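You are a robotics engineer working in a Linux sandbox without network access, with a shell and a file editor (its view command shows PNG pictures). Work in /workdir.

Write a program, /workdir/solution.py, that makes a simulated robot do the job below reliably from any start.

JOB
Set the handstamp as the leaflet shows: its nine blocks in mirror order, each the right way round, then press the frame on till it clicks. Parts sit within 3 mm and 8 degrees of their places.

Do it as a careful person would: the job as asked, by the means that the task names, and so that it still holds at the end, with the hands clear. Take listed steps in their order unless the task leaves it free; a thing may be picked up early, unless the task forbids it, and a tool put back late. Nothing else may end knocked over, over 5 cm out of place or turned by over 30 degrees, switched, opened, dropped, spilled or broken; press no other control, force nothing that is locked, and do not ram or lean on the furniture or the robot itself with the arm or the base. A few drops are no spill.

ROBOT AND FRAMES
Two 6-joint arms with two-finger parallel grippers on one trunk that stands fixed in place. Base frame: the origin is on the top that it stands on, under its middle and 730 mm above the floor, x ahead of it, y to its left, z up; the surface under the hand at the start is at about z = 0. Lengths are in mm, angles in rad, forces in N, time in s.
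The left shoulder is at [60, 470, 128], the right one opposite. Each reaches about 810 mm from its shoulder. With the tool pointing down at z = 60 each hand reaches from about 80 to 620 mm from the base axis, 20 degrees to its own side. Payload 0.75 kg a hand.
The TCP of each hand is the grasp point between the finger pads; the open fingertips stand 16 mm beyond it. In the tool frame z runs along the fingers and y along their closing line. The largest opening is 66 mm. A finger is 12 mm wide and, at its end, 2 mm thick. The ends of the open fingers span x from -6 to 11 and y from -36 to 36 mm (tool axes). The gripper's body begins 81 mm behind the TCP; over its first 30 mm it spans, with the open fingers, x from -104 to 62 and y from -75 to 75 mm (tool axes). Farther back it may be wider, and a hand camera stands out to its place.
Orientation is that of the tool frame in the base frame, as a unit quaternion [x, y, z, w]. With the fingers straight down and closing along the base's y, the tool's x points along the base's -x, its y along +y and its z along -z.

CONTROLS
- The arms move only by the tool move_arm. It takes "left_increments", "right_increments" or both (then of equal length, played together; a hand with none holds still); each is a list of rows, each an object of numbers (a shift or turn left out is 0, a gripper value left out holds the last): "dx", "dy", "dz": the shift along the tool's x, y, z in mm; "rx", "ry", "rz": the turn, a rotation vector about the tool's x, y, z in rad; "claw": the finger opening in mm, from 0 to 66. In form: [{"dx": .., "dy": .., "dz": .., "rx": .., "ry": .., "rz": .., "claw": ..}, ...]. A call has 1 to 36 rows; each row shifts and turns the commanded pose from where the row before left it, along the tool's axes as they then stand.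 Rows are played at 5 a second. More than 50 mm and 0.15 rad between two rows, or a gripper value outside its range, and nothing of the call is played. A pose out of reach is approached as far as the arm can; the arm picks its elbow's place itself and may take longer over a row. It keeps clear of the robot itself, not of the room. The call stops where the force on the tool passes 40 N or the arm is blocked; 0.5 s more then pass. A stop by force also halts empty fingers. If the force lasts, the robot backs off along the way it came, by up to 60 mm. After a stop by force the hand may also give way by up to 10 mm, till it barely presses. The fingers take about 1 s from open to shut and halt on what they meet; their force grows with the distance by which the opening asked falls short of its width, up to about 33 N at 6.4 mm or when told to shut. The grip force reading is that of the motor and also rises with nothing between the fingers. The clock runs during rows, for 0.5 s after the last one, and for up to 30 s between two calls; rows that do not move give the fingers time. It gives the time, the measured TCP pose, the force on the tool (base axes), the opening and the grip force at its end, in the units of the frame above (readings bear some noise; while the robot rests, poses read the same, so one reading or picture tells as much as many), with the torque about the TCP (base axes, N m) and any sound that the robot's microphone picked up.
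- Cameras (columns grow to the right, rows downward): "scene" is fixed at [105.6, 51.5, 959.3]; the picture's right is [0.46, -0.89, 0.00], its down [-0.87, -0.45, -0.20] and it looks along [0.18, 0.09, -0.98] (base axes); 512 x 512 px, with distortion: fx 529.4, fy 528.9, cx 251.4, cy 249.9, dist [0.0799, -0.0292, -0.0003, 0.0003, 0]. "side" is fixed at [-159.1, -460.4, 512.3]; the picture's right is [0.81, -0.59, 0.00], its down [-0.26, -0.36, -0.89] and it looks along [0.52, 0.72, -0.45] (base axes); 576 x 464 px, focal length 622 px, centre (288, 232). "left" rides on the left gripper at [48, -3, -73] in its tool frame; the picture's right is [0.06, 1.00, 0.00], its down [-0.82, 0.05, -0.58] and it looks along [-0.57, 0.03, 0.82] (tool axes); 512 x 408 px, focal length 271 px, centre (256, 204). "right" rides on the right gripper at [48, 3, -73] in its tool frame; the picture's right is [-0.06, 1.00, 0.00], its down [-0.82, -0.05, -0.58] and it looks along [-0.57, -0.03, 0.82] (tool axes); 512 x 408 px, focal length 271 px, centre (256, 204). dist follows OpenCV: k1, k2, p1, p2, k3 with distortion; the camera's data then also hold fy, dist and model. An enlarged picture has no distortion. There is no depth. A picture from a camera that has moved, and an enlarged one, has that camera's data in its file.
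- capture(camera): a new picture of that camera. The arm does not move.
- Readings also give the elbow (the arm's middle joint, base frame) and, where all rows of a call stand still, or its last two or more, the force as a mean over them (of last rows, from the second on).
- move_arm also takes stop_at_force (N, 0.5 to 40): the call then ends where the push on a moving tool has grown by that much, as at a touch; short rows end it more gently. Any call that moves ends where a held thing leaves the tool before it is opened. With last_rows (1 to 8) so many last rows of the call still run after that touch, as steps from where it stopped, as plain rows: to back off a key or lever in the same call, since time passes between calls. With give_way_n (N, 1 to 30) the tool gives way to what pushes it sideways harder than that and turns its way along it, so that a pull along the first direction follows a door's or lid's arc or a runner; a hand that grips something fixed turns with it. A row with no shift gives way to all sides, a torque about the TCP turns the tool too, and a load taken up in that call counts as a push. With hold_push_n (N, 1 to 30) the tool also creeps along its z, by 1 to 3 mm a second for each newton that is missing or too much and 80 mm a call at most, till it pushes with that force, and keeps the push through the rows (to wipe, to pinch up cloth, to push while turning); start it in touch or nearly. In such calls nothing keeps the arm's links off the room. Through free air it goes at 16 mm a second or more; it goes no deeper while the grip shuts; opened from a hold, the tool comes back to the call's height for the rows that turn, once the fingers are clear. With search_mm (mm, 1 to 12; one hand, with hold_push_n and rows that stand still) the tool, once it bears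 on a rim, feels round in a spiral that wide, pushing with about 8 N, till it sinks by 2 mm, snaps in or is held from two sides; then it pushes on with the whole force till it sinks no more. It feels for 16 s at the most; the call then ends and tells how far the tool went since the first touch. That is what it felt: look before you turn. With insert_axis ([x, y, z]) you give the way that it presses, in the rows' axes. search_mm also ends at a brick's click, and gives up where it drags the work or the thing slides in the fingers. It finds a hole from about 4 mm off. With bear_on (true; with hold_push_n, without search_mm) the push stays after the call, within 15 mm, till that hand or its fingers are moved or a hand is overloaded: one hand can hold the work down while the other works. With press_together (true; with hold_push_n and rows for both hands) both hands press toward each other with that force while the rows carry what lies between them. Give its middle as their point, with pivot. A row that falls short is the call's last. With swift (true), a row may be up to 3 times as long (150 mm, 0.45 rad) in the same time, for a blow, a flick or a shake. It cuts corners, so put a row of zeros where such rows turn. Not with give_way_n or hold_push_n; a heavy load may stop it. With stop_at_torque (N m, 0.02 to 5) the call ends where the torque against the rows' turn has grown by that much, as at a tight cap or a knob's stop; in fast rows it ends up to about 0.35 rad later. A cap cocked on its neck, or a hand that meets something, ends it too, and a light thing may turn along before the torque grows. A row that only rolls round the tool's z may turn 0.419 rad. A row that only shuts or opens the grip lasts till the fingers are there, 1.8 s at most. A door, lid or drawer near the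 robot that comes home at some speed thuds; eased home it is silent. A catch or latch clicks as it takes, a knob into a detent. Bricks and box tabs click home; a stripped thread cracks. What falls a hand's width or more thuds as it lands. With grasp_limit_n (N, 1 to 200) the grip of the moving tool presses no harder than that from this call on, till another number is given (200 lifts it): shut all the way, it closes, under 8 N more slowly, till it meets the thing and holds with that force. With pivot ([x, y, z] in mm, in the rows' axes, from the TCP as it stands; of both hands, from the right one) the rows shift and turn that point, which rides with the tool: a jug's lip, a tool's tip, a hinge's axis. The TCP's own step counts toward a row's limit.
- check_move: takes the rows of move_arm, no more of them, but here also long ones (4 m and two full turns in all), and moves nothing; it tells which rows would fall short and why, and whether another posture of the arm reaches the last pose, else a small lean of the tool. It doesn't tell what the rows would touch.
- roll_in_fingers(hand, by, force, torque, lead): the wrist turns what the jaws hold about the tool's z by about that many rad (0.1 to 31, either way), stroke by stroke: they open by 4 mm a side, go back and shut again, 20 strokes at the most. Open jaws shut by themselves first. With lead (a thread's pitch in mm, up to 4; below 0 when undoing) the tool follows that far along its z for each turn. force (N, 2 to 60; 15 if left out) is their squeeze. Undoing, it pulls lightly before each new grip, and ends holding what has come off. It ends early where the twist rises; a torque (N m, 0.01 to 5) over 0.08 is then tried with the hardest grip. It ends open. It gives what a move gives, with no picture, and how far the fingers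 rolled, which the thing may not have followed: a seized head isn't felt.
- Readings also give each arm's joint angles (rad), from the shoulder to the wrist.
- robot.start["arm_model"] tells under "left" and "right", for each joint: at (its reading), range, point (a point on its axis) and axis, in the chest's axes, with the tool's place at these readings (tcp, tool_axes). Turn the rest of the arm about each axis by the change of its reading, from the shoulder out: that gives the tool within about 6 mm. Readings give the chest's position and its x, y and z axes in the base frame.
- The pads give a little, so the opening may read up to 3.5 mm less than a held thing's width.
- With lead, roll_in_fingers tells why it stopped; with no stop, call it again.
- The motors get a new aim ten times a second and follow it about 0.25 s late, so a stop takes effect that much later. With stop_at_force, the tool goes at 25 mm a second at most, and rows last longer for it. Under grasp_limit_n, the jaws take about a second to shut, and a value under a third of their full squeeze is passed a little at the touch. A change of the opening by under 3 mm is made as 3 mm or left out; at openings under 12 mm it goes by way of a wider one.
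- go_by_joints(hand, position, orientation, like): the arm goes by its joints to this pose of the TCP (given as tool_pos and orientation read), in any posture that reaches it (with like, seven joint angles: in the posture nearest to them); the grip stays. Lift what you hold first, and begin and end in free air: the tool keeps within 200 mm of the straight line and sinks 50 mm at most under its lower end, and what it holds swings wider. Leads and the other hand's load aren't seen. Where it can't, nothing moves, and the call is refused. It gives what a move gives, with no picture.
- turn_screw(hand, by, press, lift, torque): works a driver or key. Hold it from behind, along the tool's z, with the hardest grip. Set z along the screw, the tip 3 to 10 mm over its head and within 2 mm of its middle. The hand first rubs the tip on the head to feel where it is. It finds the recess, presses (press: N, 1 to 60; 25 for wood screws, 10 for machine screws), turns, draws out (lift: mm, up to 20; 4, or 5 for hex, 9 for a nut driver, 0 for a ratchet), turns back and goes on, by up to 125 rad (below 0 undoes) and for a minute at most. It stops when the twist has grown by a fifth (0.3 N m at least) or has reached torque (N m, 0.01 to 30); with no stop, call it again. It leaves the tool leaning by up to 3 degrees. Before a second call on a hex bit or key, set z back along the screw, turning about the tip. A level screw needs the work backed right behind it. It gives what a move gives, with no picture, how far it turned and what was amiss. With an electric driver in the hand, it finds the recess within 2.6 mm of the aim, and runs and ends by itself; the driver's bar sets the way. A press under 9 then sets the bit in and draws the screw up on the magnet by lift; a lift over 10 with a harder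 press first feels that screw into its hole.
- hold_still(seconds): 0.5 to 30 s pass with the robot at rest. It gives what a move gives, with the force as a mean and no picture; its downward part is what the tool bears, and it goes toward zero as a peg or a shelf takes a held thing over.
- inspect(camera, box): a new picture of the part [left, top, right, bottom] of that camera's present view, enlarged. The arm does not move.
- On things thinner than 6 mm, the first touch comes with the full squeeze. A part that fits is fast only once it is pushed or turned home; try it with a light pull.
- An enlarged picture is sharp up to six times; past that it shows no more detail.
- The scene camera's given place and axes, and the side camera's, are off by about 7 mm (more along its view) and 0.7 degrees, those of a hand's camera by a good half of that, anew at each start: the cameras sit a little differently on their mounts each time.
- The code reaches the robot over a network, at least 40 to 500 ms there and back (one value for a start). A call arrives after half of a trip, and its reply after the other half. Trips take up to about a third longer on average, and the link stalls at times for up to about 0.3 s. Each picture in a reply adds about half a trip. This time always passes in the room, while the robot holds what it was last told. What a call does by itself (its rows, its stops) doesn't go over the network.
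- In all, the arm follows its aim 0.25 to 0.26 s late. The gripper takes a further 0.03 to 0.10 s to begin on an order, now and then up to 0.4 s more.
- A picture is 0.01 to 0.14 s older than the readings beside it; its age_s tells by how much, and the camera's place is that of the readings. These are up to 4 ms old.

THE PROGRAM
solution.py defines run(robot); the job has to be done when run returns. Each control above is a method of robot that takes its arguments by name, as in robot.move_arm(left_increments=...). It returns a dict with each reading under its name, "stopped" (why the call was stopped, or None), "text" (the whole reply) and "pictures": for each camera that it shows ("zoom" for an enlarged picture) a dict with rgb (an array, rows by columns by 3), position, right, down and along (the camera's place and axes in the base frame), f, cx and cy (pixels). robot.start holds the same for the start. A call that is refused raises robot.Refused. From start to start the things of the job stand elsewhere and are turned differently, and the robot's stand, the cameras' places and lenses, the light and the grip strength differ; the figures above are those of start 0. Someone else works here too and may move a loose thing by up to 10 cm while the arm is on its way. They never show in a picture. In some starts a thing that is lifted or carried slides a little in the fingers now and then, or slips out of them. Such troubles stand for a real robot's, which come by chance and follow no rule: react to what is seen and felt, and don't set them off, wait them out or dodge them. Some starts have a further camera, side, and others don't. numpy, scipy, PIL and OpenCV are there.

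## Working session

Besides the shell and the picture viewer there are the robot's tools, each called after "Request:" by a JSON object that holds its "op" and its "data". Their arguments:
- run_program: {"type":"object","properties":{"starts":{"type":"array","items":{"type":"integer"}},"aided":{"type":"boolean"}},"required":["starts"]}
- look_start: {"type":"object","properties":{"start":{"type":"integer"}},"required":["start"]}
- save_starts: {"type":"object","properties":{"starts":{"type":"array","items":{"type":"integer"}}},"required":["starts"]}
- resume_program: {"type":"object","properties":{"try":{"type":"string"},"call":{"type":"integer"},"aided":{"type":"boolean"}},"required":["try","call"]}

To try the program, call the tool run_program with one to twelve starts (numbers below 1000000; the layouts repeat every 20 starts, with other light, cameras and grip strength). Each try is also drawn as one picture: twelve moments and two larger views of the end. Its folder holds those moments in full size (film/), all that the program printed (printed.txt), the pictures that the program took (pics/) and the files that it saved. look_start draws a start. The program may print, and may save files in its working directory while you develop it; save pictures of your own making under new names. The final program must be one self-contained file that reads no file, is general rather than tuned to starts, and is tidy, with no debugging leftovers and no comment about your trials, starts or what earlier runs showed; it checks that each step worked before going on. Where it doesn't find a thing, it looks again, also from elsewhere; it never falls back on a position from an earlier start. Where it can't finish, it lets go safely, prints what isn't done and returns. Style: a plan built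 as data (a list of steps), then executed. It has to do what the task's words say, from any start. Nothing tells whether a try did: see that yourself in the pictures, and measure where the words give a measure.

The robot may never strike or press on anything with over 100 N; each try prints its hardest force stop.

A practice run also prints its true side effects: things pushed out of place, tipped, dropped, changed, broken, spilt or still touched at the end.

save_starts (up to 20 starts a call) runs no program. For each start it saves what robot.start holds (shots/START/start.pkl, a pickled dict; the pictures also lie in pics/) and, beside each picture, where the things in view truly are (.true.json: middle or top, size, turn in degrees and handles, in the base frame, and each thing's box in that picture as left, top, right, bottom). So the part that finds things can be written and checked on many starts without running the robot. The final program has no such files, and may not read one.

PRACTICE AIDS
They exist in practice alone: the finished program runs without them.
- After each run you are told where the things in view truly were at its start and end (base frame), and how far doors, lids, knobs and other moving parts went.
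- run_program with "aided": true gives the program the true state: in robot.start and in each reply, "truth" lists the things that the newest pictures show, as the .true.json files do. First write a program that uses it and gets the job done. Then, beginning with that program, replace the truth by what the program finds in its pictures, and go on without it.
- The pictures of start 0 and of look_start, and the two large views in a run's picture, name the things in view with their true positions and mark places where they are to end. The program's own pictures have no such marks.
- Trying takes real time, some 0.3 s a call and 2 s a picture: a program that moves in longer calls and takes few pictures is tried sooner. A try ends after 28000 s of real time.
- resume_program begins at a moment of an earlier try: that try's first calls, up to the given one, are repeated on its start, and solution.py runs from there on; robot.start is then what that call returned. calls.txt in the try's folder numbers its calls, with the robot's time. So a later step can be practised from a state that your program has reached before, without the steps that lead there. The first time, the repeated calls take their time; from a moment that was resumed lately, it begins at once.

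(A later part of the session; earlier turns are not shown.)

```bash
cd /workdir; wc -l src/*.py; cat src/g_plan.py; cat src/f_job.py
```

```text
  110 src/a_geom.py
  255 src/b_models.py
  181 src/c_fit.py
  244 src/d_arm.py
  172 src/e_find.py
  465 src/f_job.py
   35 src/g_plan.py
 1462 total
# ---------------------------------------------------------------- the plan

PLAN = [
    ("get the hands ready", Job.prepare),
    ("find the holder and the parts", Job.survey),
    ("find the holder with each hand", Job.true_arms),
    *((f"set block {glyph}", Job.set_block, glyph) for glyph in TEXT),
    ("check the row", Job.check_row),
    ("lay the frame on", Job.lay_frame),
    ("press the frame till it clicks", Job.press_frame),
    ("check the stamp with the hands clear", Job.check_row),
]
TRIES = 5


def run(robot):
    """Goes through the plan; after a setback it looks again and takes up what is still to do."""
    job, setbacks = Job(robot), collections.Counter()
    while True:
        try:
            for title, step, *arguments in PLAN:
                step(job, *arguments)
            print("The stamp is set and its frame has clicked on.")
            return
        except (Setback, robot.Refused) as trouble:
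            print(f"{title}: {trouble}")
            setbacks[title] += 1
        try:
            job.let_go()
        except (Setback, robot.Refused) as trouble:
            print(f"letting go: {trouble}")
        if setbacks[title] >= TRIES:
            titles = [step[0] for step in PLAN]
            print("Not done: " + "; ".join(titles[titles.index(title):]))
            return
# ---------------------------------------------------------------- the job

TRAVEL_Z = 135.0
PAD_X = 3.0
TURNS = (0.0, np.pi, np.pi / 2, -np.pi / 2)
ACROSS = np.array([0.0, 1.0, 0.0])


def pinch(x, height, yaw=0.0):
    """The tool's pose on a part, with the fingertips at this place of it."""
    return shift(x, 0, height) @ spin(yaw) @ DOWNWARD @ shift(-PAD_X, 0, -TIP_Z)


def width_in(grip):
    """The width of a block's stem between the fingers."""
    return 2 * STEM[int(abs(grip[1, 1]) > 0.5)]


def aim(tool, part, relative):
    """The reading at which the tool will stand so on a level part that it sees from its present pose.

    The tool truly leans against its reading, so the part seems to lean; the way to it is turned back by that.
    """
    wanted = part @ relative
    lean = rot(np.cross(part[:3, 2], UP))
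    return pose(tool[:3, 3] + lean @ (wanted[:3, 3] - tool[:3, 3]), wanted[:3, :3])


def offset(T):
    return np.r_[T[:3, 3], rotvec(T)]


def reaches(arm, tool):
    return all(arm.chain.posture(T) is not None for T in (tool, at_height(tool, TRAVEL_Z)))


class Slid(Setback):
    """The part has moved in the fingers."""


class Job:
    def __init__(self, robot):
        self.link, self.reader = Link(robot), GlyphReader()
        self.arms = [Arm(self.link, side) for side in ("left", "right")]
        self.bench = Bench(robot, self.reader)
        self.holder_for = {}    # the holder's pose as each arm sees it
        self.working = None     # the arm that is out over the board
        self.load = None        # what that arm holds: a glyph or "frame"
        self.held = None        # the pose of that part in the tool's axes
        self.prepared = self.laid = self.clicked = False

    # ------------------------------------------------------------ getting about

    def home(self, arm):
        return pose(arm.chain.shoulder + (240, 0, 110)) @ DOWNWARD

    def take_turn(self, arm):
        """Parks the arm that worked last, unless it is this one."""
        if self.working not in (None, arm):
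            self.lift(self.working)
            self.working.move(self.home(self.working))
        self.working = arm

    def lift(self, arm):
        if arm.tool[2, 3] < TRAVEL_Z - 10:
            arm.move(at_height(arm.tool, TRAVEL_Z), pace=15)

    def travel(self, arm, goal, claw=None):
        """Goes to the place above the goal, over the top of everything."""
        self.take_turn(arm)
        self.lift(arm)
        arm.move(at_height(goal, TRAVEL_Z), claw)

    def for_arm(self, arm, T):
        """Where this arm finds a pose that the scene camera gave."""
        return shift(*(self.holder_for[arm] - self.bench.holder)[:2, 3]) @ T

    def clearance(self, part, tool, opening):
        return room_at(apply(tool, hand_points(opening)), self.bench.obstacles(part)).min()

    # ------------------------------------------------------------ looking with the hand's camera

    def sight_holder(self, arm):
        """Looks at the holder from across it, where both ends show, and then turns to look along it."""
        model, holder = holder_model(self.bench.seated), self.bench.holder
        shifts, yaws = grid(span(40, 2), span(40, 2), (-10, 0, 10)), span(0.24, 0.04)
        for yaw in (np.pi / 2, np.pi / 4, 0):
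            places = [at_height(holder @ pinch(x, 0, yaw), TRAVEL_Z) for x in sorted(span(135, 15), key=abs)]
            self.travel(arm, next((T for T in places if reaches(arm, T)), places[0]), claw=66)
            shot = arm.look()
            rough = sweep(shot, model, holder, shifts, yaws, arm.fingers, blur=1.2, most=160)
            seen = fit([shot], model, rough, (6, 6, 10, 0.002, 0.08, 0.06), (4, 3, 2, 1, 0.6), arm.fingers)
            if seen.found < 0.35:
                raise Setback(f"the {arm.side} camera does not find the holder")
            holder = arm.true_up(seen.pose, self.bench.holder)
            shifts, yaws = grid(span(6, 1), span(6, 1), span(3, 3)), span(0.03, 0.03)
        self.holder_for[arm] = holder

    def sight_block(self, arm, glyph, guess, reach):
        """The pose of this block, if it shows within reach of the guess."""
        shot = arm.look(around(guess, (reach + 12,) * 2, 0, GLYPH_TOP))
        found = self.reader.read(shot, guess, (reach + 5,) * 2)
        if glyph not in found:
            raise Setback(f"block {glyph} is not where it was")
        rough = found[glyph][1]
        if glyph in SAME_BOTH_WAYS and rough[:3, 0] @ guess[:3, 0] < 0:
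            rough = rough @ spin(np.pi)
        seen = fit([shot], block_model(glyph, PALE), rough, (5, 5, 10, 0.04, 0.04, 0.1), (2, 1.4, 0.9, 0.5),
                   arm.fingers)
        if seen.red < 0.6:
            raise Setback(f"block {glyph} is not seen clearly")
        return seen.pose

    def sight_frame(self, arm, guess, reach):
        """The pose of the frame, if it shows within reach of the guess."""
        model, shot = frame_model(), arm.look(around(guess, np.add(FRAME, reach)))
        rough = sweep(shot, model, guess, grid(span(reach, reach / 15), span(reach, reach / 15), (-4, 0, 4)),
                      span(reach / 100, reach / 600), arm.fingers, blur=max(0.6, reach / 25), most=160)
        seen = fit([shot], model, rough, (6, 6, 6, 0.02, 0.04, 0.05), (4, 3, 2, 1, 0.6), arm.fingers)
        if seen.found < 0.55:
            raise Setback("the frame is not where it was")
        return seen.pose

    def look_along(self, arm, part, low, high):
        """Enlarged pictures of a long part, piece by piece."""
        near = max(apply(inv(part), arm.tool[:3, 3])[0] - 50, -85)
        cuts = near + (92 - near) * np.array([0, 0.25, 0.55, 1])
        return [arm.look(apply(part, grid((a, b), (-22, 22), (low, high)))) for a, b in zip(cuts, cuts[1:])]

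    def gauge(self, arm, wide=False):
        """Measures how the part sits in the fingers; a wide search finds it after it has slid."""
        guess, frame = arm.tool @ self.held, self.load == "frame"
        if arm.opening < (28 if frame else 8):
            raise Setback("the part has slipped out of the fingers")
        model, closing = frame_model() if frame else block_model(self.load, PALE), inv(self.held)[:3, 1]
        model.middle = apply(inv(self.held), (PAD_X, 0, TIP_Z - 3))
        rough = guess
        if wide:
            shifts = grid(span(9, 0.6), [0], span(9, 0.6)) @ inv(self.held)[:3, :3].T
            shot = arm.look(None if frame else around(guess, (22, 22), -10, GLYPH_TOP + 8))
            rough = sweep(shot, model, guess, shifts, span(0.5, 0.025 if frame else 0.05), arm.fingers, axis=closing)
        shots = self.look_along(arm, rough, -5, 15) if frame else [arm.look(around(rough, (16, 16), -4, GLYPH_TOP + 4))]
        slack = np.r_[2 - abs(closing), 0.015 + 0.07 * abs(closing)]
        seen = fit(shots, model, rough, slack, (3, 2, 1, 0.6, 0.4), arm.fingers)
        if seen.found > 0.8:
            self.held = inv(arm.tool) @ seen.pose
        elif not wide:
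            self.gauge(arm, True)
        else:
            raise Setback("the part is not held as it should be")

    def sight_pocket(self, arm, search=0.0):
        """The held block's shift and turn from the mouth of its pocket."""
        holder, model, x = self.holder_for[arm], holder_model(self.bench.seated), POCKET_X[self.load]
        block = arm.tool @ self.held
        shot = arm.look(np.vstack([around(holder @ shift(x - 14), (24, 21)), around(block, (8, 10), 0, GLYPH_TOP)]))
        seen = fit([shot], glyph_model(self.load), block, (3, 3, 0.01, 0.001, 0.001, 0.001), (3, 1.5, 0.8, 0.5),
                   arm.fingers)
        if seen.red < 0.6 or norm((seen.pose - block)[:3, 3]) > 0.45:
            raise Slid(f"block {self.load} has moved in the fingers")
        screens, rough = arm.fingers + placed(block, BLOCK_SOLIDS, 0.7), holder
        if search:
            rough = sweep(shot, model, holder, grid(span(search, 0.7), span(search, 0.7), span(4, 2)), screens=screens)
        seen = fit([shot], model, holder, (4, 4, 4, 0.02, 0.01, 0.03), (2, 1.2, 0.7, 0.5), screens, rough, (x, 0, 0))
        if seen.found < 0.5:
            raise Setback(f"the {arm.side} camera does not find the pocket")
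        self.holder_for[arm] = seen.pose
        return offset(inv(seen.pose @ shift(x)) @ block)

    def sight_row(self, arm, shots, screens, search=0.0):
        holder, model = self.holder_for[arm], row_model()
        rough = holder
        if search:
            rough = sweep(shots[1], model, holder, grid(span(search, 0.7), span(search, 0.7), span(4, 2)),
                          span(0.02, 0.02), screens)
        seen = fit(shots, model, holder, (4, 4, 3, 0.005, 0.01, 0.03), (2, 1.2, 0.7, 0.5), screens, rough)
        if seen.red < 0.5:
            raise Setback(f"the {arm.side} camera does not find the row of blocks")
        self.holder_for[arm] = seen.pose

    def sight_window(self, arm, way, search=0.0):
        """The held frame's shift and turn from the top of the holder."""
        frame = arm.tool @ self.held
        shots = self.look_along(arm, self.holder_for[arm] @ way, 5, 30 + 5 * search)
        seen = fit(shots, frame_model(), frame, (1, 1, 1, 0.003, 0.03, 0.02), (1.2, 0.7, 0.5),
                   arm.fingers + placed(self.holder_for[arm], ROW_SOLIDS, 0.7))
        if seen.found < 0.75:
            raise Slid("the frame has moved in the fingers")
        self.held = inv(arm.tool) @ seen.pose
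        self.sight_row(arm, shots, arm.fingers + placed(seen.pose, FRAME_SOLIDS, 0.3), search)
        return offset(inv(self.holder_for[arm] @ way) @ seen.pose)

    # ------------------------------------------------------------ choosing arms, grips and places

    def sets(self, arm, glyph):
        return reaches(arm, self.holder_for[arm] @ shift(POCKET_X[glyph]) @ pinch(0, 12))

    def plan_block(self, glyph):
        """The arm and the grip for a block, and whether they take it straight to its pocket."""
        block, options = self.bench.blocks[glyph], []
        for arm, yaw, height in itertools.product(self.arms, TURNS, (12, 17)):
            grip = pinch(0, height, yaw)
            if reaches(arm, self.for_arm(arm, block) @ grip):
                direct = yaw in TURNS[:1 + (glyph in SAME_BOTH_WAYS)] and self.sets(arm, glyph)
                tight = max(2.5 - self.clearance(glyph, block @ grip, width_in(grip) + 8), 0)
                cost = 1000 * (not direct) + 700 * tight + 30 * height + norm(block[:3, 3] - arm.chain.shoulder)
                options.append((cost + 200 * (yaw in TURNS[2:]), arm, grip, direct))
        if not options:
            raise Setback(f"block {glyph} is out of reach")
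        return min(options, key=lambda option: option[0])[1:]

    def free_spot(self, arm, glyph, grip):
        """Where to stand a block so that it can be taken straight to its pocket."""
        spots = apply(self.bench.board, grid(span(300, 10), np.arange(-100, 71, 10), [0]))
        room = room_at(spots + 5 * UP, self.bench.obstacles(glyph))
        setters = [other for other in self.arms if self.sets(other, glyph)] or [arm]
        far = np.array([np.linalg.norm(spots - other.chain.shoulder, axis=1) for other in (arm, *setters)])
        far = far[0] if arm in setters else np.maximum(far[0], far[1:].min(0))
        for spot in spots[np.argsort(0.05 * abs(far - 400) + (far - 540).clip(0) - room.clip(max=45))[:60]]:
            for yaw in TURNS:
                T = pose(spot) @ spin(yaw_of(self.bench.holder) + yaw)
                if (reaches(arm, self.for_arm(arm, T) @ grip) and self.clearance(glyph, T @ grip, 26) > 8
                        and any(reaches(other, self.for_arm(other, T) @ pinch(0, 12)) for other in setters)):
                    return T
        raise Setback(f"there is no room to put block {glyph} down")

    def ways_on(self, arm, grip):
        """The ways round in which this arm can bring the grip onto the holder."""
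        return [way for way in map(spin, TURNS[:2]) if reaches(arm, self.holder_for[arm] @ way @ grip)]

    def plan_frame(self):
        """The arm, the grip, the frame's pose for that grip, and its way round on the holder."""
        options = []
        for arm, x, yaw in itertools.product(self.arms, (0, -12, -25, -38, -50, 25), TURNS[:2]):
            grip, frame = pinch(x, 2), self.bench.frame @ spin(yaw)
            if reaches(arm, self.for_arm(arm, frame) @ grip):
                tight = max(4 - self.clearance("frame", frame @ grip, 48), 0)
                for way in self.ways_on(arm, grip):
                    holder = self.bench.holder @ way
                    far = max(norm((T @ grip)[:3, 3] - arm.chain.shoulder) for T in (frame, holder))
                    turn = abs(yaw_of(inv(holder) @ frame))
                    options.append((far + 5 * abs(x) + 100 * tight + 150 * turn, arm, grip, frame, way))
        if not options:
            raise Setback("the frame is out of reach")
        return min(options, key=lambda option: option[0])[1:]

    # ------------------------------------------------------------ picking up and putting down

    def pick(self, arm, name, guess, grip, opening, force, sight):
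        """Brings the open fingers down to their grip on a part, looking where it is on the way, and lifts it."""
        guess = self.for_arm(arm, guess)
        self.travel(arm, guess @ grip, claw=opening)
        part = sight(guess, 25)
        if norm((part - guess)[:2, 3]) > 20 or abs(yaw_of(inv(guess) @ part)) > 0.3:
            raise Setback("the part has been moved")
        arm.move(aim(arm.tool, part, shift(z=30) @ grip), pace=15)
        part = sight(part, 8)
        for _ in range(6):
            arm.approach(aim(arm.tool, part, shift(z=18) @ grip))
            part = sight(part, 8)
            off = (inv(part) @ arm.tool @ inv(grip))[:3, 3]
            if norm(off[:2]) < 1.3:
                break
        level = arm.tool[2, 3] - off[2]
        arm.sink(arm.chain.forward(arm.aimed)[0][2, 3] - level)
        for _ in range(2):
            if arm.tool[2, 3] > level + 1.5 and arm.push < 8:
                arm.sink(0.8 * (arm.tool[2, 3] - level))
        if arm.tool[2, 3] > level + 4:
            raise Setback("the fingers do not get down beside the part")
        arm.grip(0, force)
        self.load, self.held = name, inv(grip)
        if not opening - 16 < arm.opening < opening - 5:
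            self.release(arm)
            raise Setback("the fingers missed the part")
        arm.rise(25, learn=False)
        self.gauge(arm)

    def release(self, arm):
        arm.grip(min(max(arm.opening, 14) + 9, 66))
        self.load = None
        arm.rise(25, learn=False)

    def put_down(self, arm, spot):
        """Lowers the held part onto the board till it bears there, and lets go."""
        spot = self.for_arm(arm, spot)
        self.travel(arm, spot @ inv(self.held))
        try:
            self.gauge(arm)
        finally:
            goal = spot @ shift(z=12) @ inv(self.held)
            arm.move(shift(z=10) @ goal, pace=15)
            arm.approach(goal)
            for _ in range(8):
                height, push = arm.tool[2, 3], arm.push
                arm.sink(3)
                if height - arm.tool[2, 3] < 1.2 and arm.push > max(push + 1.5, 5):
                    break
            self.release(arm)

    def fit_in(self, arm, place, sight, top, margins, levels):
        """Lines the held part up just above the top of what takes it, and lowers it through the levels.

        place gives the pose that the part's heights count from, sight its shift and turn from there;
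        margins tells from that how much of the play it uses up.
        """
        def hover(height, descent, bias):
            goal = aim(arm.tool, place(), shift(*bias, top + height) @ inv(self.held))
            arm.approach(goal, descent, -place()[:3, 0])

        sight(6)
        hover(20, 20, (0, 0))
        sight(3)
        bias = np.zeros(2)
        for attempt in range(20):
            hover(3.3, 10, bias)
            off = start = sight(0)
            if margins(off - np.r_[bias, 0, 0, 0, 0]) > 0.5 + 0.03 * attempt:
                continue
            for level in levels:
                arm.sink(off[2] - level)
                off = sight(0)
                if off[2] > level + 2.5 and arm.push < 6:
                    arm.sink(off[2] - level)
                    off = sight(0)
                if off[2] > level + 2.5:
                    break
            else:
                return off[2]
            bias = ((start - off)[:2] * 0.6 + np.roll((0.4, 0), attempt) * (-1) ** (attempt // 2)).clip(-0.8, 0.8)
            arm.rise(top + 8 - off[2], learn=False)
        raise Setback("the part does not go into its place")

    def bring(self, arm, place, *fitting):
        """Carries the held part to its place and fits it in, measuring it anew where it slides on the way."""
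        for _ in range(5):
            self.travel(arm, place() @ inv(self.held))
            try:
                return self.fit_in(arm, place, *fitting)
            except Slid:
                self.lift(arm)
                asides = [shift(*self.bench.holder[:2, 1] * y) @ arm.tool for y in (45, -45, 0)]
                arm.move(next((T for T in asides if reaches(arm, T)), arm.tool))
                self.gauge(arm, True)
                self.check_hold()
        raise Setback("the part keeps sliding in the fingers")

    def check_hold(self):
        tips = apply(inv(self.held), (PAD_X, 0, TIP_Z))
        low, high = (0.5, 6) if self.load == "frame" else (9.5, 20)
        if lean_of(self.held @ DOWNWARD) > 0.2 or not low < tips[2] < high:
            raise Setback("the part sits badly in the fingers")

    def let_go(self):
        """Puts down what a hand still holds, and draws the hands back."""
        arm = self.working
        if self.load and arm.opening < 8:
            self.load = None
        if self.load == "frame":
            self.put_down(arm, max((self.bench.frame @ spin(yaw) for yaw in TURNS[:2]),
                                   key=lambda T: T[:3, 0] @ (arm.tool @ self.held)[:3, 0]))
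        elif self.load:
            self.put_down(arm, self.free_spot(arm, self.load, inv(self.held)))
        self.take_turn(None)

    # ------------------------------------------------------------ the steps

    def prepare(self):
        """Parks both arms and has each camera find its own fingers."""
        for arm in self.arms * (not self.prepared):
            arm.anchor()
            arm.move(self.home(arm), claw=36)
            for nudge in ((0, 0, -40), (-50, 0, -40), (0, 60, -60), (40, -40, -60), (0, 0, 0)):
                if arm.find_fingers():
                    break
                arm.move(shift(*nudge) @ self.home(arm))
            else:
                raise Setback(f"the {arm.side} camera does not show its fingers clearly")
        self.prepared = True

    def survey(self):
        self.take_turn(None)
        self.bench.survey()

    def true_arms(self):
        for arm in self.arms[::-1]:
            if arm not in self.holder_for:
                self.sight_holder(arm)

    def set_block(self, glyph):
        for _ in range(4):
            if glyph in self.bench.seated:
                return
            if glyph not in self.bench.blocks:
                raise Setback(f"block {glyph} is not found")
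            arm, grip, direct = self.plan_block(glyph)
            spot = None if direct else self.free_spot(arm, glyph, grip)
            self.pick(arm, glyph, self.bench.blocks[glyph], grip, width_in(grip) + 8, 20,
                      lambda guess, reach: self.sight_block(arm, glyph, guess, reach))
            if direct:
                return self.seat_block(arm, glyph)
            self.put_down(arm, spot)
            self.bench.blocks[glyph] = spot
        raise Setback(f"block {glyph} cannot be brought to its pocket")

    def seat_block(self, arm, glyph):
        def pocket():
            return self.holder_for[arm] @ shift(POCKET_X[glyph])

        if self.held[0, 0] > 0:
            self.held = self.held @ spin(np.pi)
        self.check_hold()
        height = self.bring(arm, pocket, lambda search: self.sight_pocket(arm, search), 0.0,
                            lambda off: max(abs(off[:2]) + abs(off[5]) * np.array(FOOT[1::-1])), (-4.5,))
        arm.sink(height + POCKET[2] + 0.3)
        self.release(arm)
        soles = pocket() @ shift(z=-POCKET[2])
        off = offset(inv(soles) @ self.sight_block(arm, glyph, soles, 8))
        if norm(off[:2]) > 5 or abs(off[2]) > 5 or abs(off[5]) > 0.14:
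            raise Setback(f"block {glyph} does not stand in its pocket")
        self.bench.seated.add(glyph)
        del self.bench.blocks[glyph]

    def check_row(self):
        self.survey()
        if self.bench.seated != set(TEXT):
            raise Setback("the row does not read as it should")

    def lay_frame(self):
        if self.laid:
            return
        if self.bench.frame is None:
            raise Setback("the frame is not found")
        arm, grip, frame, way = self.plan_frame()
        self.travel(arm, self.holder_for[arm] @ way @ grip, claw=48)
        self.sight_row(arm, self.look_along(arm, self.holder_for[arm] @ way, 0, 20), arm.fingers, 7)
        self.pick(arm, "frame", frame, grip, 48, 200, lambda guess, reach: self.sight_frame(arm, guess, reach))
        self.check_hold()
        self.bring(arm, lambda: self.holder_for[arm] @ way, lambda search: self.sight_window(arm, way, search), ROW_TOP,
                   lambda off: max(0.6 * abs(off[0]), abs(off[1]) + 64 * abs(off[5])), (ROW_TOP - 6.5, FRAME_REST))
        self.release(arm)
        self.laid, self.bench.frame = True, None

    def press_frame(self):
        """Presses with a fingertip on each of the frame's rails."""
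        for x in (0, -40, 40):
            press = pinch(x, FRAME_REST + FRAME[2])
            options = [(arm, way) for arm in sorted(self.arms, key=lambda arm: arm is not self.working)
                       for way in self.ways_on(arm, press)]
            if self.clicked or not options:
                continue
            arm, way = max(options, key=lambda o: (o[0] is self.working, (self.bench.holder @ o[1] @ press)[:3, 0] @ o[0].tool[:3, 0]))
            self.travel(arm, self.holder_for[arm] @ way @ press, claw=24)
            self.sight_row(arm, self.look_along(arm, self.holder_for[arm] @ way, 0, 20), arm.fingers, 6)
            for height in (20, 5):
                arm.approach(aim(arm.tool, self.holder_for[arm] @ way, shift(z=height) @ press))
                self.sight_row(arm, self.look_along(arm, self.holder_for[arm] @ way, 0, 20), arm.fingers, 3)
            for _ in range(24):
                free = arm.sink(2.5)
                self.clicked = any(sound in self.link.sounds[-1] for sound in ("snap", "click"))
                if self.clicked or not free or arm.push > 38:
                    break
            arm.rise(30, learn=False)
        if not self.clicked:
            raise Setback("the frame does not click")
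```

```bash
cd /workdir; cat src/a_geom.py src/b_models.py
```

```text
"""Sets the handstamp to print MINT 47238 and presses its retaining frame on.

The scene camera finds the parts roughly. Every grasp and every insertion is then steered
with the hand's own camera, by fitting edge models of the parts to its pictures.
Lengths are in mm, poses are 4x4 matrices in the base frame.
"""
import collections
import copy
import itertools

import cv2
import numpy as np
from scipy.ndimage import gaussian_filter1d
from scipy.spatial.transform import Rotation


class Setback(Exception):
    """A step did not work out."""


# ---------------------------------------------------------------- poses


def rot(vector):
    return Rotation.from_rotvec(np.array(vector, float)).as_matrix()


def rotvec(matrix):
    return Rotation.from_matrix(matrix[:3, :3]).as_rotvec()


def pose(place=(0, 0, 0), turn=None):
    T = np.eye(4)
    T[:3, 3] = place
    if turn is not None:
        T[:3, :3] = turn
    return T


def shift(x=0.0, y=0.0, z=0.0):
    return pose((x, y, z))


def spin(yaw):
    return pose(turn=rot((0, 0, yaw)))


def inv(T):
    return pose(-T[:3, :3].T @ T[:3, 3], T[:3, :3].T)


def apply(T, points):
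    return np.asarray(points, float) @ T[:3, :3].T + T[:3, 3]


def about(point, turn):
    """A turn about a point."""
    return pose(point, rot(turn)) @ pose(np.negative(point))


def gap(T, goal):
    """The shift and the turn, in base axes, that bring a pose to the goal."""
    return np.r_[goal[:3, 3] - T[:3, 3], rotvec(goal[:3, :3] @ T[:3, :3].T)]


def yaw_of(T):
    return np.arctan2(T[1, 0], T[0, 0])


def lean_of(T):
    return np.arccos(T[2, 2].clip(-1, 1))


def levelled(T):
    return pose(T[:3, 3]) @ spin(yaw_of(T))


def at_height(T, z):
    return shift(z=z - T[2, 3]) @ T


def around(T, half, low=0.0, high=0.0):
    """The corners of a box about a pose."""
    return apply(T, grid((-half[0], half[0]), (-half[1], half[1]), (low, high)))


def wrap(angle):
    return (angle + np.pi) % (2 * np.pi) - np.pi


def unit(v):
    return v / (np.linalg.norm(v, axis=-1, keepdims=True) + 1e-12)


def norm(v):
    return float(np.linalg.norm(v))


def grid(*axes):
    """All combinations of the given values, one to a row."""
    return np.stack(np.meshgrid(*axes, indexing="ij"), -1).reshape(-1, len(axes)).astype(float)


def span(half, step):
    return np.arange(-half, half + step / 2, step)


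UP = np.array([0.0, 0.0, 1.0])
DOWNWARD = pose(turn=np.diag([-1.0, 1.0, -1.0]))

# ---------------------------------------------------------------- models of the parts

TEXT = "MINT47238"
BOARD, BOARD_Z = (360.0, 120.0), 10.0

# A block's origin is the middle of its sole; y points to the top of its glyph.
FOOT = (6.0, 9.5, 8.2)
STEM = (6.0, 7.42, 23.6)
STEM_ROUNDING = 0.47
GLYPH_TOP = 25.1
STROKE = 0.84
W, H = 3.95, 5.63
LOOP = [(1.94, 0), (W, 1.76), (W, 3.87), (1.94, H), (-1.94, H), (-W, 3.87), (-W, 1.76), (-1.94, 0), (1.94, 0)]
GLYPHS = {
    "M": [[(-W, -H), (-W, H), (0, -0.75), (W, H), (W, -H)]],
    "I": [[(-2.5, H), (2.5, H)], [(0, H), (0, -H)], [(-2.5, -H), (2.5, -H)]],
    "N": [[(-W, H), (-W, -H), (W, H), (W, -H)]],
    "T": [[(-W, H), (W, H)], [(0, H), (0, -H)]],
    "4": [[(-1.98, -H), (-1.98, H), (W, -2.5), (-W, -2.5)]],
    "7": [[(W, H), (-W, H), (1.32, -H)]],
    "2": [[(W, 3.9), (1.97, H), (-1.97, H), (-W, 3.9), (-W, 1.8), (W, -H), (-W, -H)]],
    "3": [[(3.9, 4.2), (2.1, H), (-2, H), (-3.8, 3.95), (-3.8, 1.7), (-2.04, 0.1), (0.7, 0.15)],
          [(-2.04, 0.1), (-W, -1.66), (-W, -3.9), (-2, -H), (2.06, -H), (3.9, -4.2)]],
    "8": [LOOP, [(x, -y) for x, y in LOOP]],
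    "K": [[(W, H), (W, -H)], [(-W, H), (3.85, -0.94)], [(1.37, 1.18), (-W, -H)]],
    "A": [[(-W, -H), (0, H), (W, -H)], [(-2.57, -2.25), (2.57, -2.25)]],
    "6": [[(-2.3, H), (0.42, H), (W, 1.95), (W, -3.83), (1.96, -H), (-1.96, -H), (-W, -3.83),
           (-W, -0.92), (-1.91, 0.97), (W, 0.97)]],
}
SAME_BOTH_WAYS = "IN8"

# The holder's origin is the middle of its top face; x runs to the right as seen from its red mark.
HOLDER_Z = 60.0
HOLDER = (88.75, 18.0, 11.0)
POCKET = (6.5, 10.0, 8.0)
POCKET_X = {glyph: 63.75 - 15.0 * k - 7.5 * (k > 3) for k, glyph in enumerate(TEXT)}
ROW_TOP = GLYPH_TOP - POCKET[2]
PIN_X, PIN_RADIUS, PIN_TOP = 80.75, 3.0, 8.0
CRADLE = (100.0, 27.0)
BOARD_ON_HOLDER = shift(0, 60, BOARD_Z - HOLDER_Z)

# The frame's origin is the middle of its underside.
FRAME = (88.75, 18.0, 8.5)
WINDOW = (71.25, 8.0)
FRAME_ROUNDING = 0.3
FRAME_REST = 2.0

# A finger in the tool's axes: its end, and how each face leans for a mm back from the end.
TIP_Z = 16.0
TIP_X = (-1.8, 7.85)
TIP_THICKNESS = 1.73
LEAN = {"far": 0.348, "near": 0.25, "inner": 0.094, "outer": 0.385}

# The colour that falls off from the inside of an edge to its outside; ANY takes every contrast.
ANY, RED, PALE, DARK = (0, 0, 0), (1, -2, 1), (0, 0, 1.7), (-0.6, -0.6, -0.6)
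EDGE = np.dtype([("at", float, 3), ("way", float, 3), ("a", float, 3), ("b", float, 3),
                 ("cue", float, 3), ("rounding", float), ("crease", float), ("weight", float)])


def edge_points(at, way, a, b, cue=ANY, rounding=0.0, crease=0.0, weight=1.0):
    """Points on an edge between faces with normals a and b.

    The edge counts as an outline, and with the share `crease` also where both faces show.
    """
    edges = np.zeros(len(at), EDGE)
    for name, value in zip(EDGE.names, (at, way, a, b, cue, rounding, crease, weight)):
        edges[name] = value
    return edges


def line(start, end, a, b, step=1.0, trim=1.0, **kind):
    start, end = np.array(start, float), np.array(end, float)
    length, way = norm(end - start), unit(end - start)
    along = np.linspace(trim, length - trim, max(2, round((length - 2 * trim) / step) + 1))
    return edge_points(start + along[:, None] * way, way, a, b, **kind)


def corners(half):
    x, y = half[:2]
    return [((x, y), (0, 1, 0)), ((-x, y), (-1, 0, 0)), ((-x, -y), (0, -1, 0)), ((x, -y), (1, 0, 0))]


def rim(half, z, facing, x=0.0, hollow=False, **kind):
    """The four level edges of a box, or of an opening, whose level face looks up (1) or down (-1)."""
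    c = corners(half)
    return np.concatenate([
        line((c[i][0][0] + x, c[i][0][1], z), (c[i - 3][0][0] + x, c[i - 3][0][1], z),
             np.multiply(c[i][1], -1 if hollow else 1), facing * UP, **kind) for i in range(4)])


def posts(half, z0, z1, **kind):
    c = corners(half)
    return np.concatenate([line((*c[i][0], z0), (*c[i][0], z1), c[i][1], c[i - 1][1], **kind)
                           for i in range(4)])


def box(low, high):
    """A convex solid: rows (normal, offset), with normal . point <= offset inside."""
    return np.c_[np.vstack([np.eye(3), -np.eye(3)]), np.r_[high, np.negative(low)]]


def slab(half, z0, z1, x=0.0, y=0.0):
    return box((x - half[0], y - half[1], z0), (x + half[0], y + half[1], z1))


def placed(T, solids, grow=0.0):
    out = []
    for solid in solids:
        normals = solid[:, :3] @ T[:3, :3].T
        out.append(np.c_[normals, solid[:, 3] + normals @ T[:3, 3] + grow])
    return out


def room_at(points, solids):
    """How far each point at least is from the solids."""
    return np.min([(points @ solid[:, :3].T - solid[:, 3]).max(1) for solid in solids], 0)


def hidden(eye, points, solids):
    """Which of the points lie behind or in one of the solids."""
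    out = np.zeros(len(points), bool)
    for solid in solids:
        rate = (points - eye) @ solid[:, :3].T
        t = (solid[:, 3] - solid[:, :3] @ eye) / np.where(abs(rate) < 1e-9, 1e-9, rate)
        enter = np.where(rate <= -1e-9, t, 0).max(1)
        out |= enter < np.where(rate > -1e-9, t, 1).min(1).clip(max=1)
    return out


def stroke_distance(glyph, xy):
    best = np.full(xy.shape[:-1], np.inf)
    for stroke in GLYPHS[glyph]:
        for p, q in zip(np.array(stroke[:-1], float), np.array(stroke[1:], float)):
            t = ((xy - p) @ (q - p) / ((q - p) @ (q - p))).clip(0, 1)
            best = np.minimum(best, np.linalg.norm(xy - p - t[..., None] * (q - p), axis=-1))
    return best


def glyph_edges(glyph):
    spine, out = [], []
    around = np.arange(10) * np.pi / 5 + 0.3
    for stroke in GLYPHS[glyph]:
        stroke = np.array(stroke, float)
        for p, q in zip(stroke[:-1], stroke[1:]):
            count = max(2, round(norm(q - p) / 0.8))
            for t, side in grid((np.arange(count) + 0.5) / count, (-1, 1)):
                spine.append(p + t * (q - p))
                out.append(side * unit(q - p)[::-1] * (-1, 1))
        for p in stroke:
            spine += [p] * len(around)
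            out += list(np.c_[np.cos(around), np.sin(around)])
    spine, out = np.array(spine), np.array(out)
    free = stroke_distance(glyph, spine + out * (STROKE + 0.7)) > STROKE + 0.68
    at, out = (spine + out * STROKE)[free], np.pad(out[free], ((0, 0), (0, 1)))
    return np.concatenate([
        edge_points(np.c_[at, np.full(len(at), z)], np.cross(UP, out), out, facing * UP, cue=RED, weight=0.6)
        for z, facing in ((GLYPH_TOP, 1), (STEM[2], -1))])


class Model:
    """Edges to look for, the solids that hide them, and the point that the fit turns about."""

    def __init__(self, edges, solids=(), middle=(0, 0, 0), blend=0.0):
        self.edges, self.solids = np.concatenate(edges), list(solids)
        self.middle, self.blend = np.array(middle, float), blend


BLOCK_SOLIDS = [slab(FOOT, 0, FOOT[2]), slab(STEM, 0, STEM[2])]
ROW_SOLIDS = [slab(STEM, 0, STEM[2] - POCKET[2], x) for x in POCKET_X.values()]


def block_model(glyph, cue):
    edges = [rim(FOOT, 0, -1, cue=cue), rim(FOOT, FOOT[2], 1, cue=cue), posts(FOOT, 0, FOOT[2], cue=cue),
             rim(STEM, STEM[2], 1, cue=cue, rounding=STEM_ROUNDING),
             posts(STEM, FOOT[2], STEM[2], cue=cue, rounding=STEM_ROUNDING)]
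    return Model(edges + ([glyph_edges(glyph)] if glyph else []), BLOCK_SOLIDS, (0, 0, 15))


def glyph_model(glyph):
    return Model([glyph_edges(glyph)], BLOCK_SOLIDS, (0, 0, GLYPH_TOP))


def row_model():
    """The tops of the nine blocks as they stand in the holder."""
    edges = []
    for glyph, x in POCKET_X.items():
        edges += [glyph_edges(glyph), rim(STEM, STEM[2], 1, cue=PALE, rounding=STEM_ROUNDING)]
        for part in edges[-2:]:
            part["at"] += (x, 0, -POCKET[2])
    return Model(edges, ROW_SOLIDS, (0, 0, ROW_TOP))


def holder_model(filled=()):
    """The holder, with blocks in the filled pockets."""
    edges = [rim(HOLDER, 0, 1, step=1.5, crease=0.3)]
    edges += [line((-55, s * HOLDER[1], -HOLDER[2]), (55, s * HOLDER[1], -HOLDER[2]), (0, s, 0), -UP, step=3.0)
              for s in (1, -1)]
    edges += [rim(POCKET, 0, 1, x, hollow=True, crease=0.4) for glyph, x in POCKET_X.items() if glyph not in filled]
    solids = [slab((PIN_RADIUS + 0.5,) * 2, 0, PIN_TOP + 0.5, x) for x in (-PIN_X, PIN_X)]
    solids += [slab(np.add(STEM, 1), 0, ROW_TOP + 1, POCKET_X[glyph]) for glyph in filled]
    return Model(edges, solids, blend=0.2)


FRAME_SOLIDS = [
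    *(slab((FRAME[0] - 1, (FRAME[1] - WINDOW[1]) / 2), 0, FRAME[2], y=s * (FRAME[1] + WINDOW[1]) / 2) for s in (1, -1)),
    *(slab(((FRAME[0] - WINDOW[0]) / 2, FRAME[1] - 1), 0, FRAME[2], x=s * (FRAME[0] + WINDOW[0]) / 2) for s in (1, -1))]


def frame_model():
    edges = []
    for z, facing in ((0, -1), (FRAME[2], 1)):
        edges += [rim(FRAME, z, facing, step=1.5, trim=4.0, rounding=FRAME_ROUNDING, crease=0.4),
                  rim(WINDOW, z, facing, hollow=True, step=1.5, rounding=FRAME_ROUNDING, crease=0.4)]
    return Model(edges, FRAME_SOLIDS, (0, 0, FRAME[2] / 2))


def finger_solids(opening):
    def face(normal, point):
        normal = unit(np.array(normal, float))
        return np.r_[normal, normal @ point]

    solids = []
    for side in (1, -1):
        y = side * opening / 2
        solids.append(np.array([
            face((0, 0, 1), (0, 0, TIP_Z)), face((0, 0, -1), (0, 0, -60)),
            face((-1, 0, LEAN["far"]), (TIP_X[0], 0, TIP_Z)), face((1, 0, LEAN["near"]), (TIP_X[1], 0, TIP_Z)),
            face((0, -side, -LEAN["inner"]), (0, y, TIP_Z)),
            face((0, side, LEAN["outer"]), (0, y + side * TIP_THICKNESS, TIP_Z))]))
    return solids


def hand_points(opening):
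    """Points on the outside of the fingers and of the gripper's body."""
    back, across, side, outer = grid(np.arange(0, 64, 3), np.linspace(0, 1, 5), (-1, 1), (0, 1)).T
    x = (1 - across) * (TIP_X[0] - LEAN["far"] * back) + across * (TIP_X[1] + LEAN["near"] * back)
    y = side * (opening / 2 + np.where(outer, TIP_THICKNESS + LEAN["outer"] * back, LEAN["inner"] * back))
    body = grid(np.linspace(-104, 62, 15), np.linspace(-75, 75, 13), (-81, -111))
    return np.vstack([np.c_[x, y, TIP_Z - back], body])


def finger_model(opening):
    edges = []
    for side in (1, -1):
        y = side * opening / 2
        far, near = np.array([TIP_X[0], y, TIP_Z]), np.array([TIP_X[1], y, TIP_Z])
        outer, inward = near + (0, side * TIP_THICKNESS, 0), (0, -side, 0)
        edges += [
            line(far, near, inward, UP, step=0.5, cue=DARK),
            line(far, far + 22 * np.array([-LEAN["far"], side * LEAN["inner"], -1]),
                 inward, (-1, 0, LEAN["far"]), cue=DARK),
            line(outer, outer + 18 * np.array([LEAN["near"], side * LEAN["outer"], -1]),
                 (1, 0, LEAN["near"]), (0, side, LEAN["outer"]), cue=DARK)]
    return Model(edges, middle=(0, 0, TIP_Z))
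```

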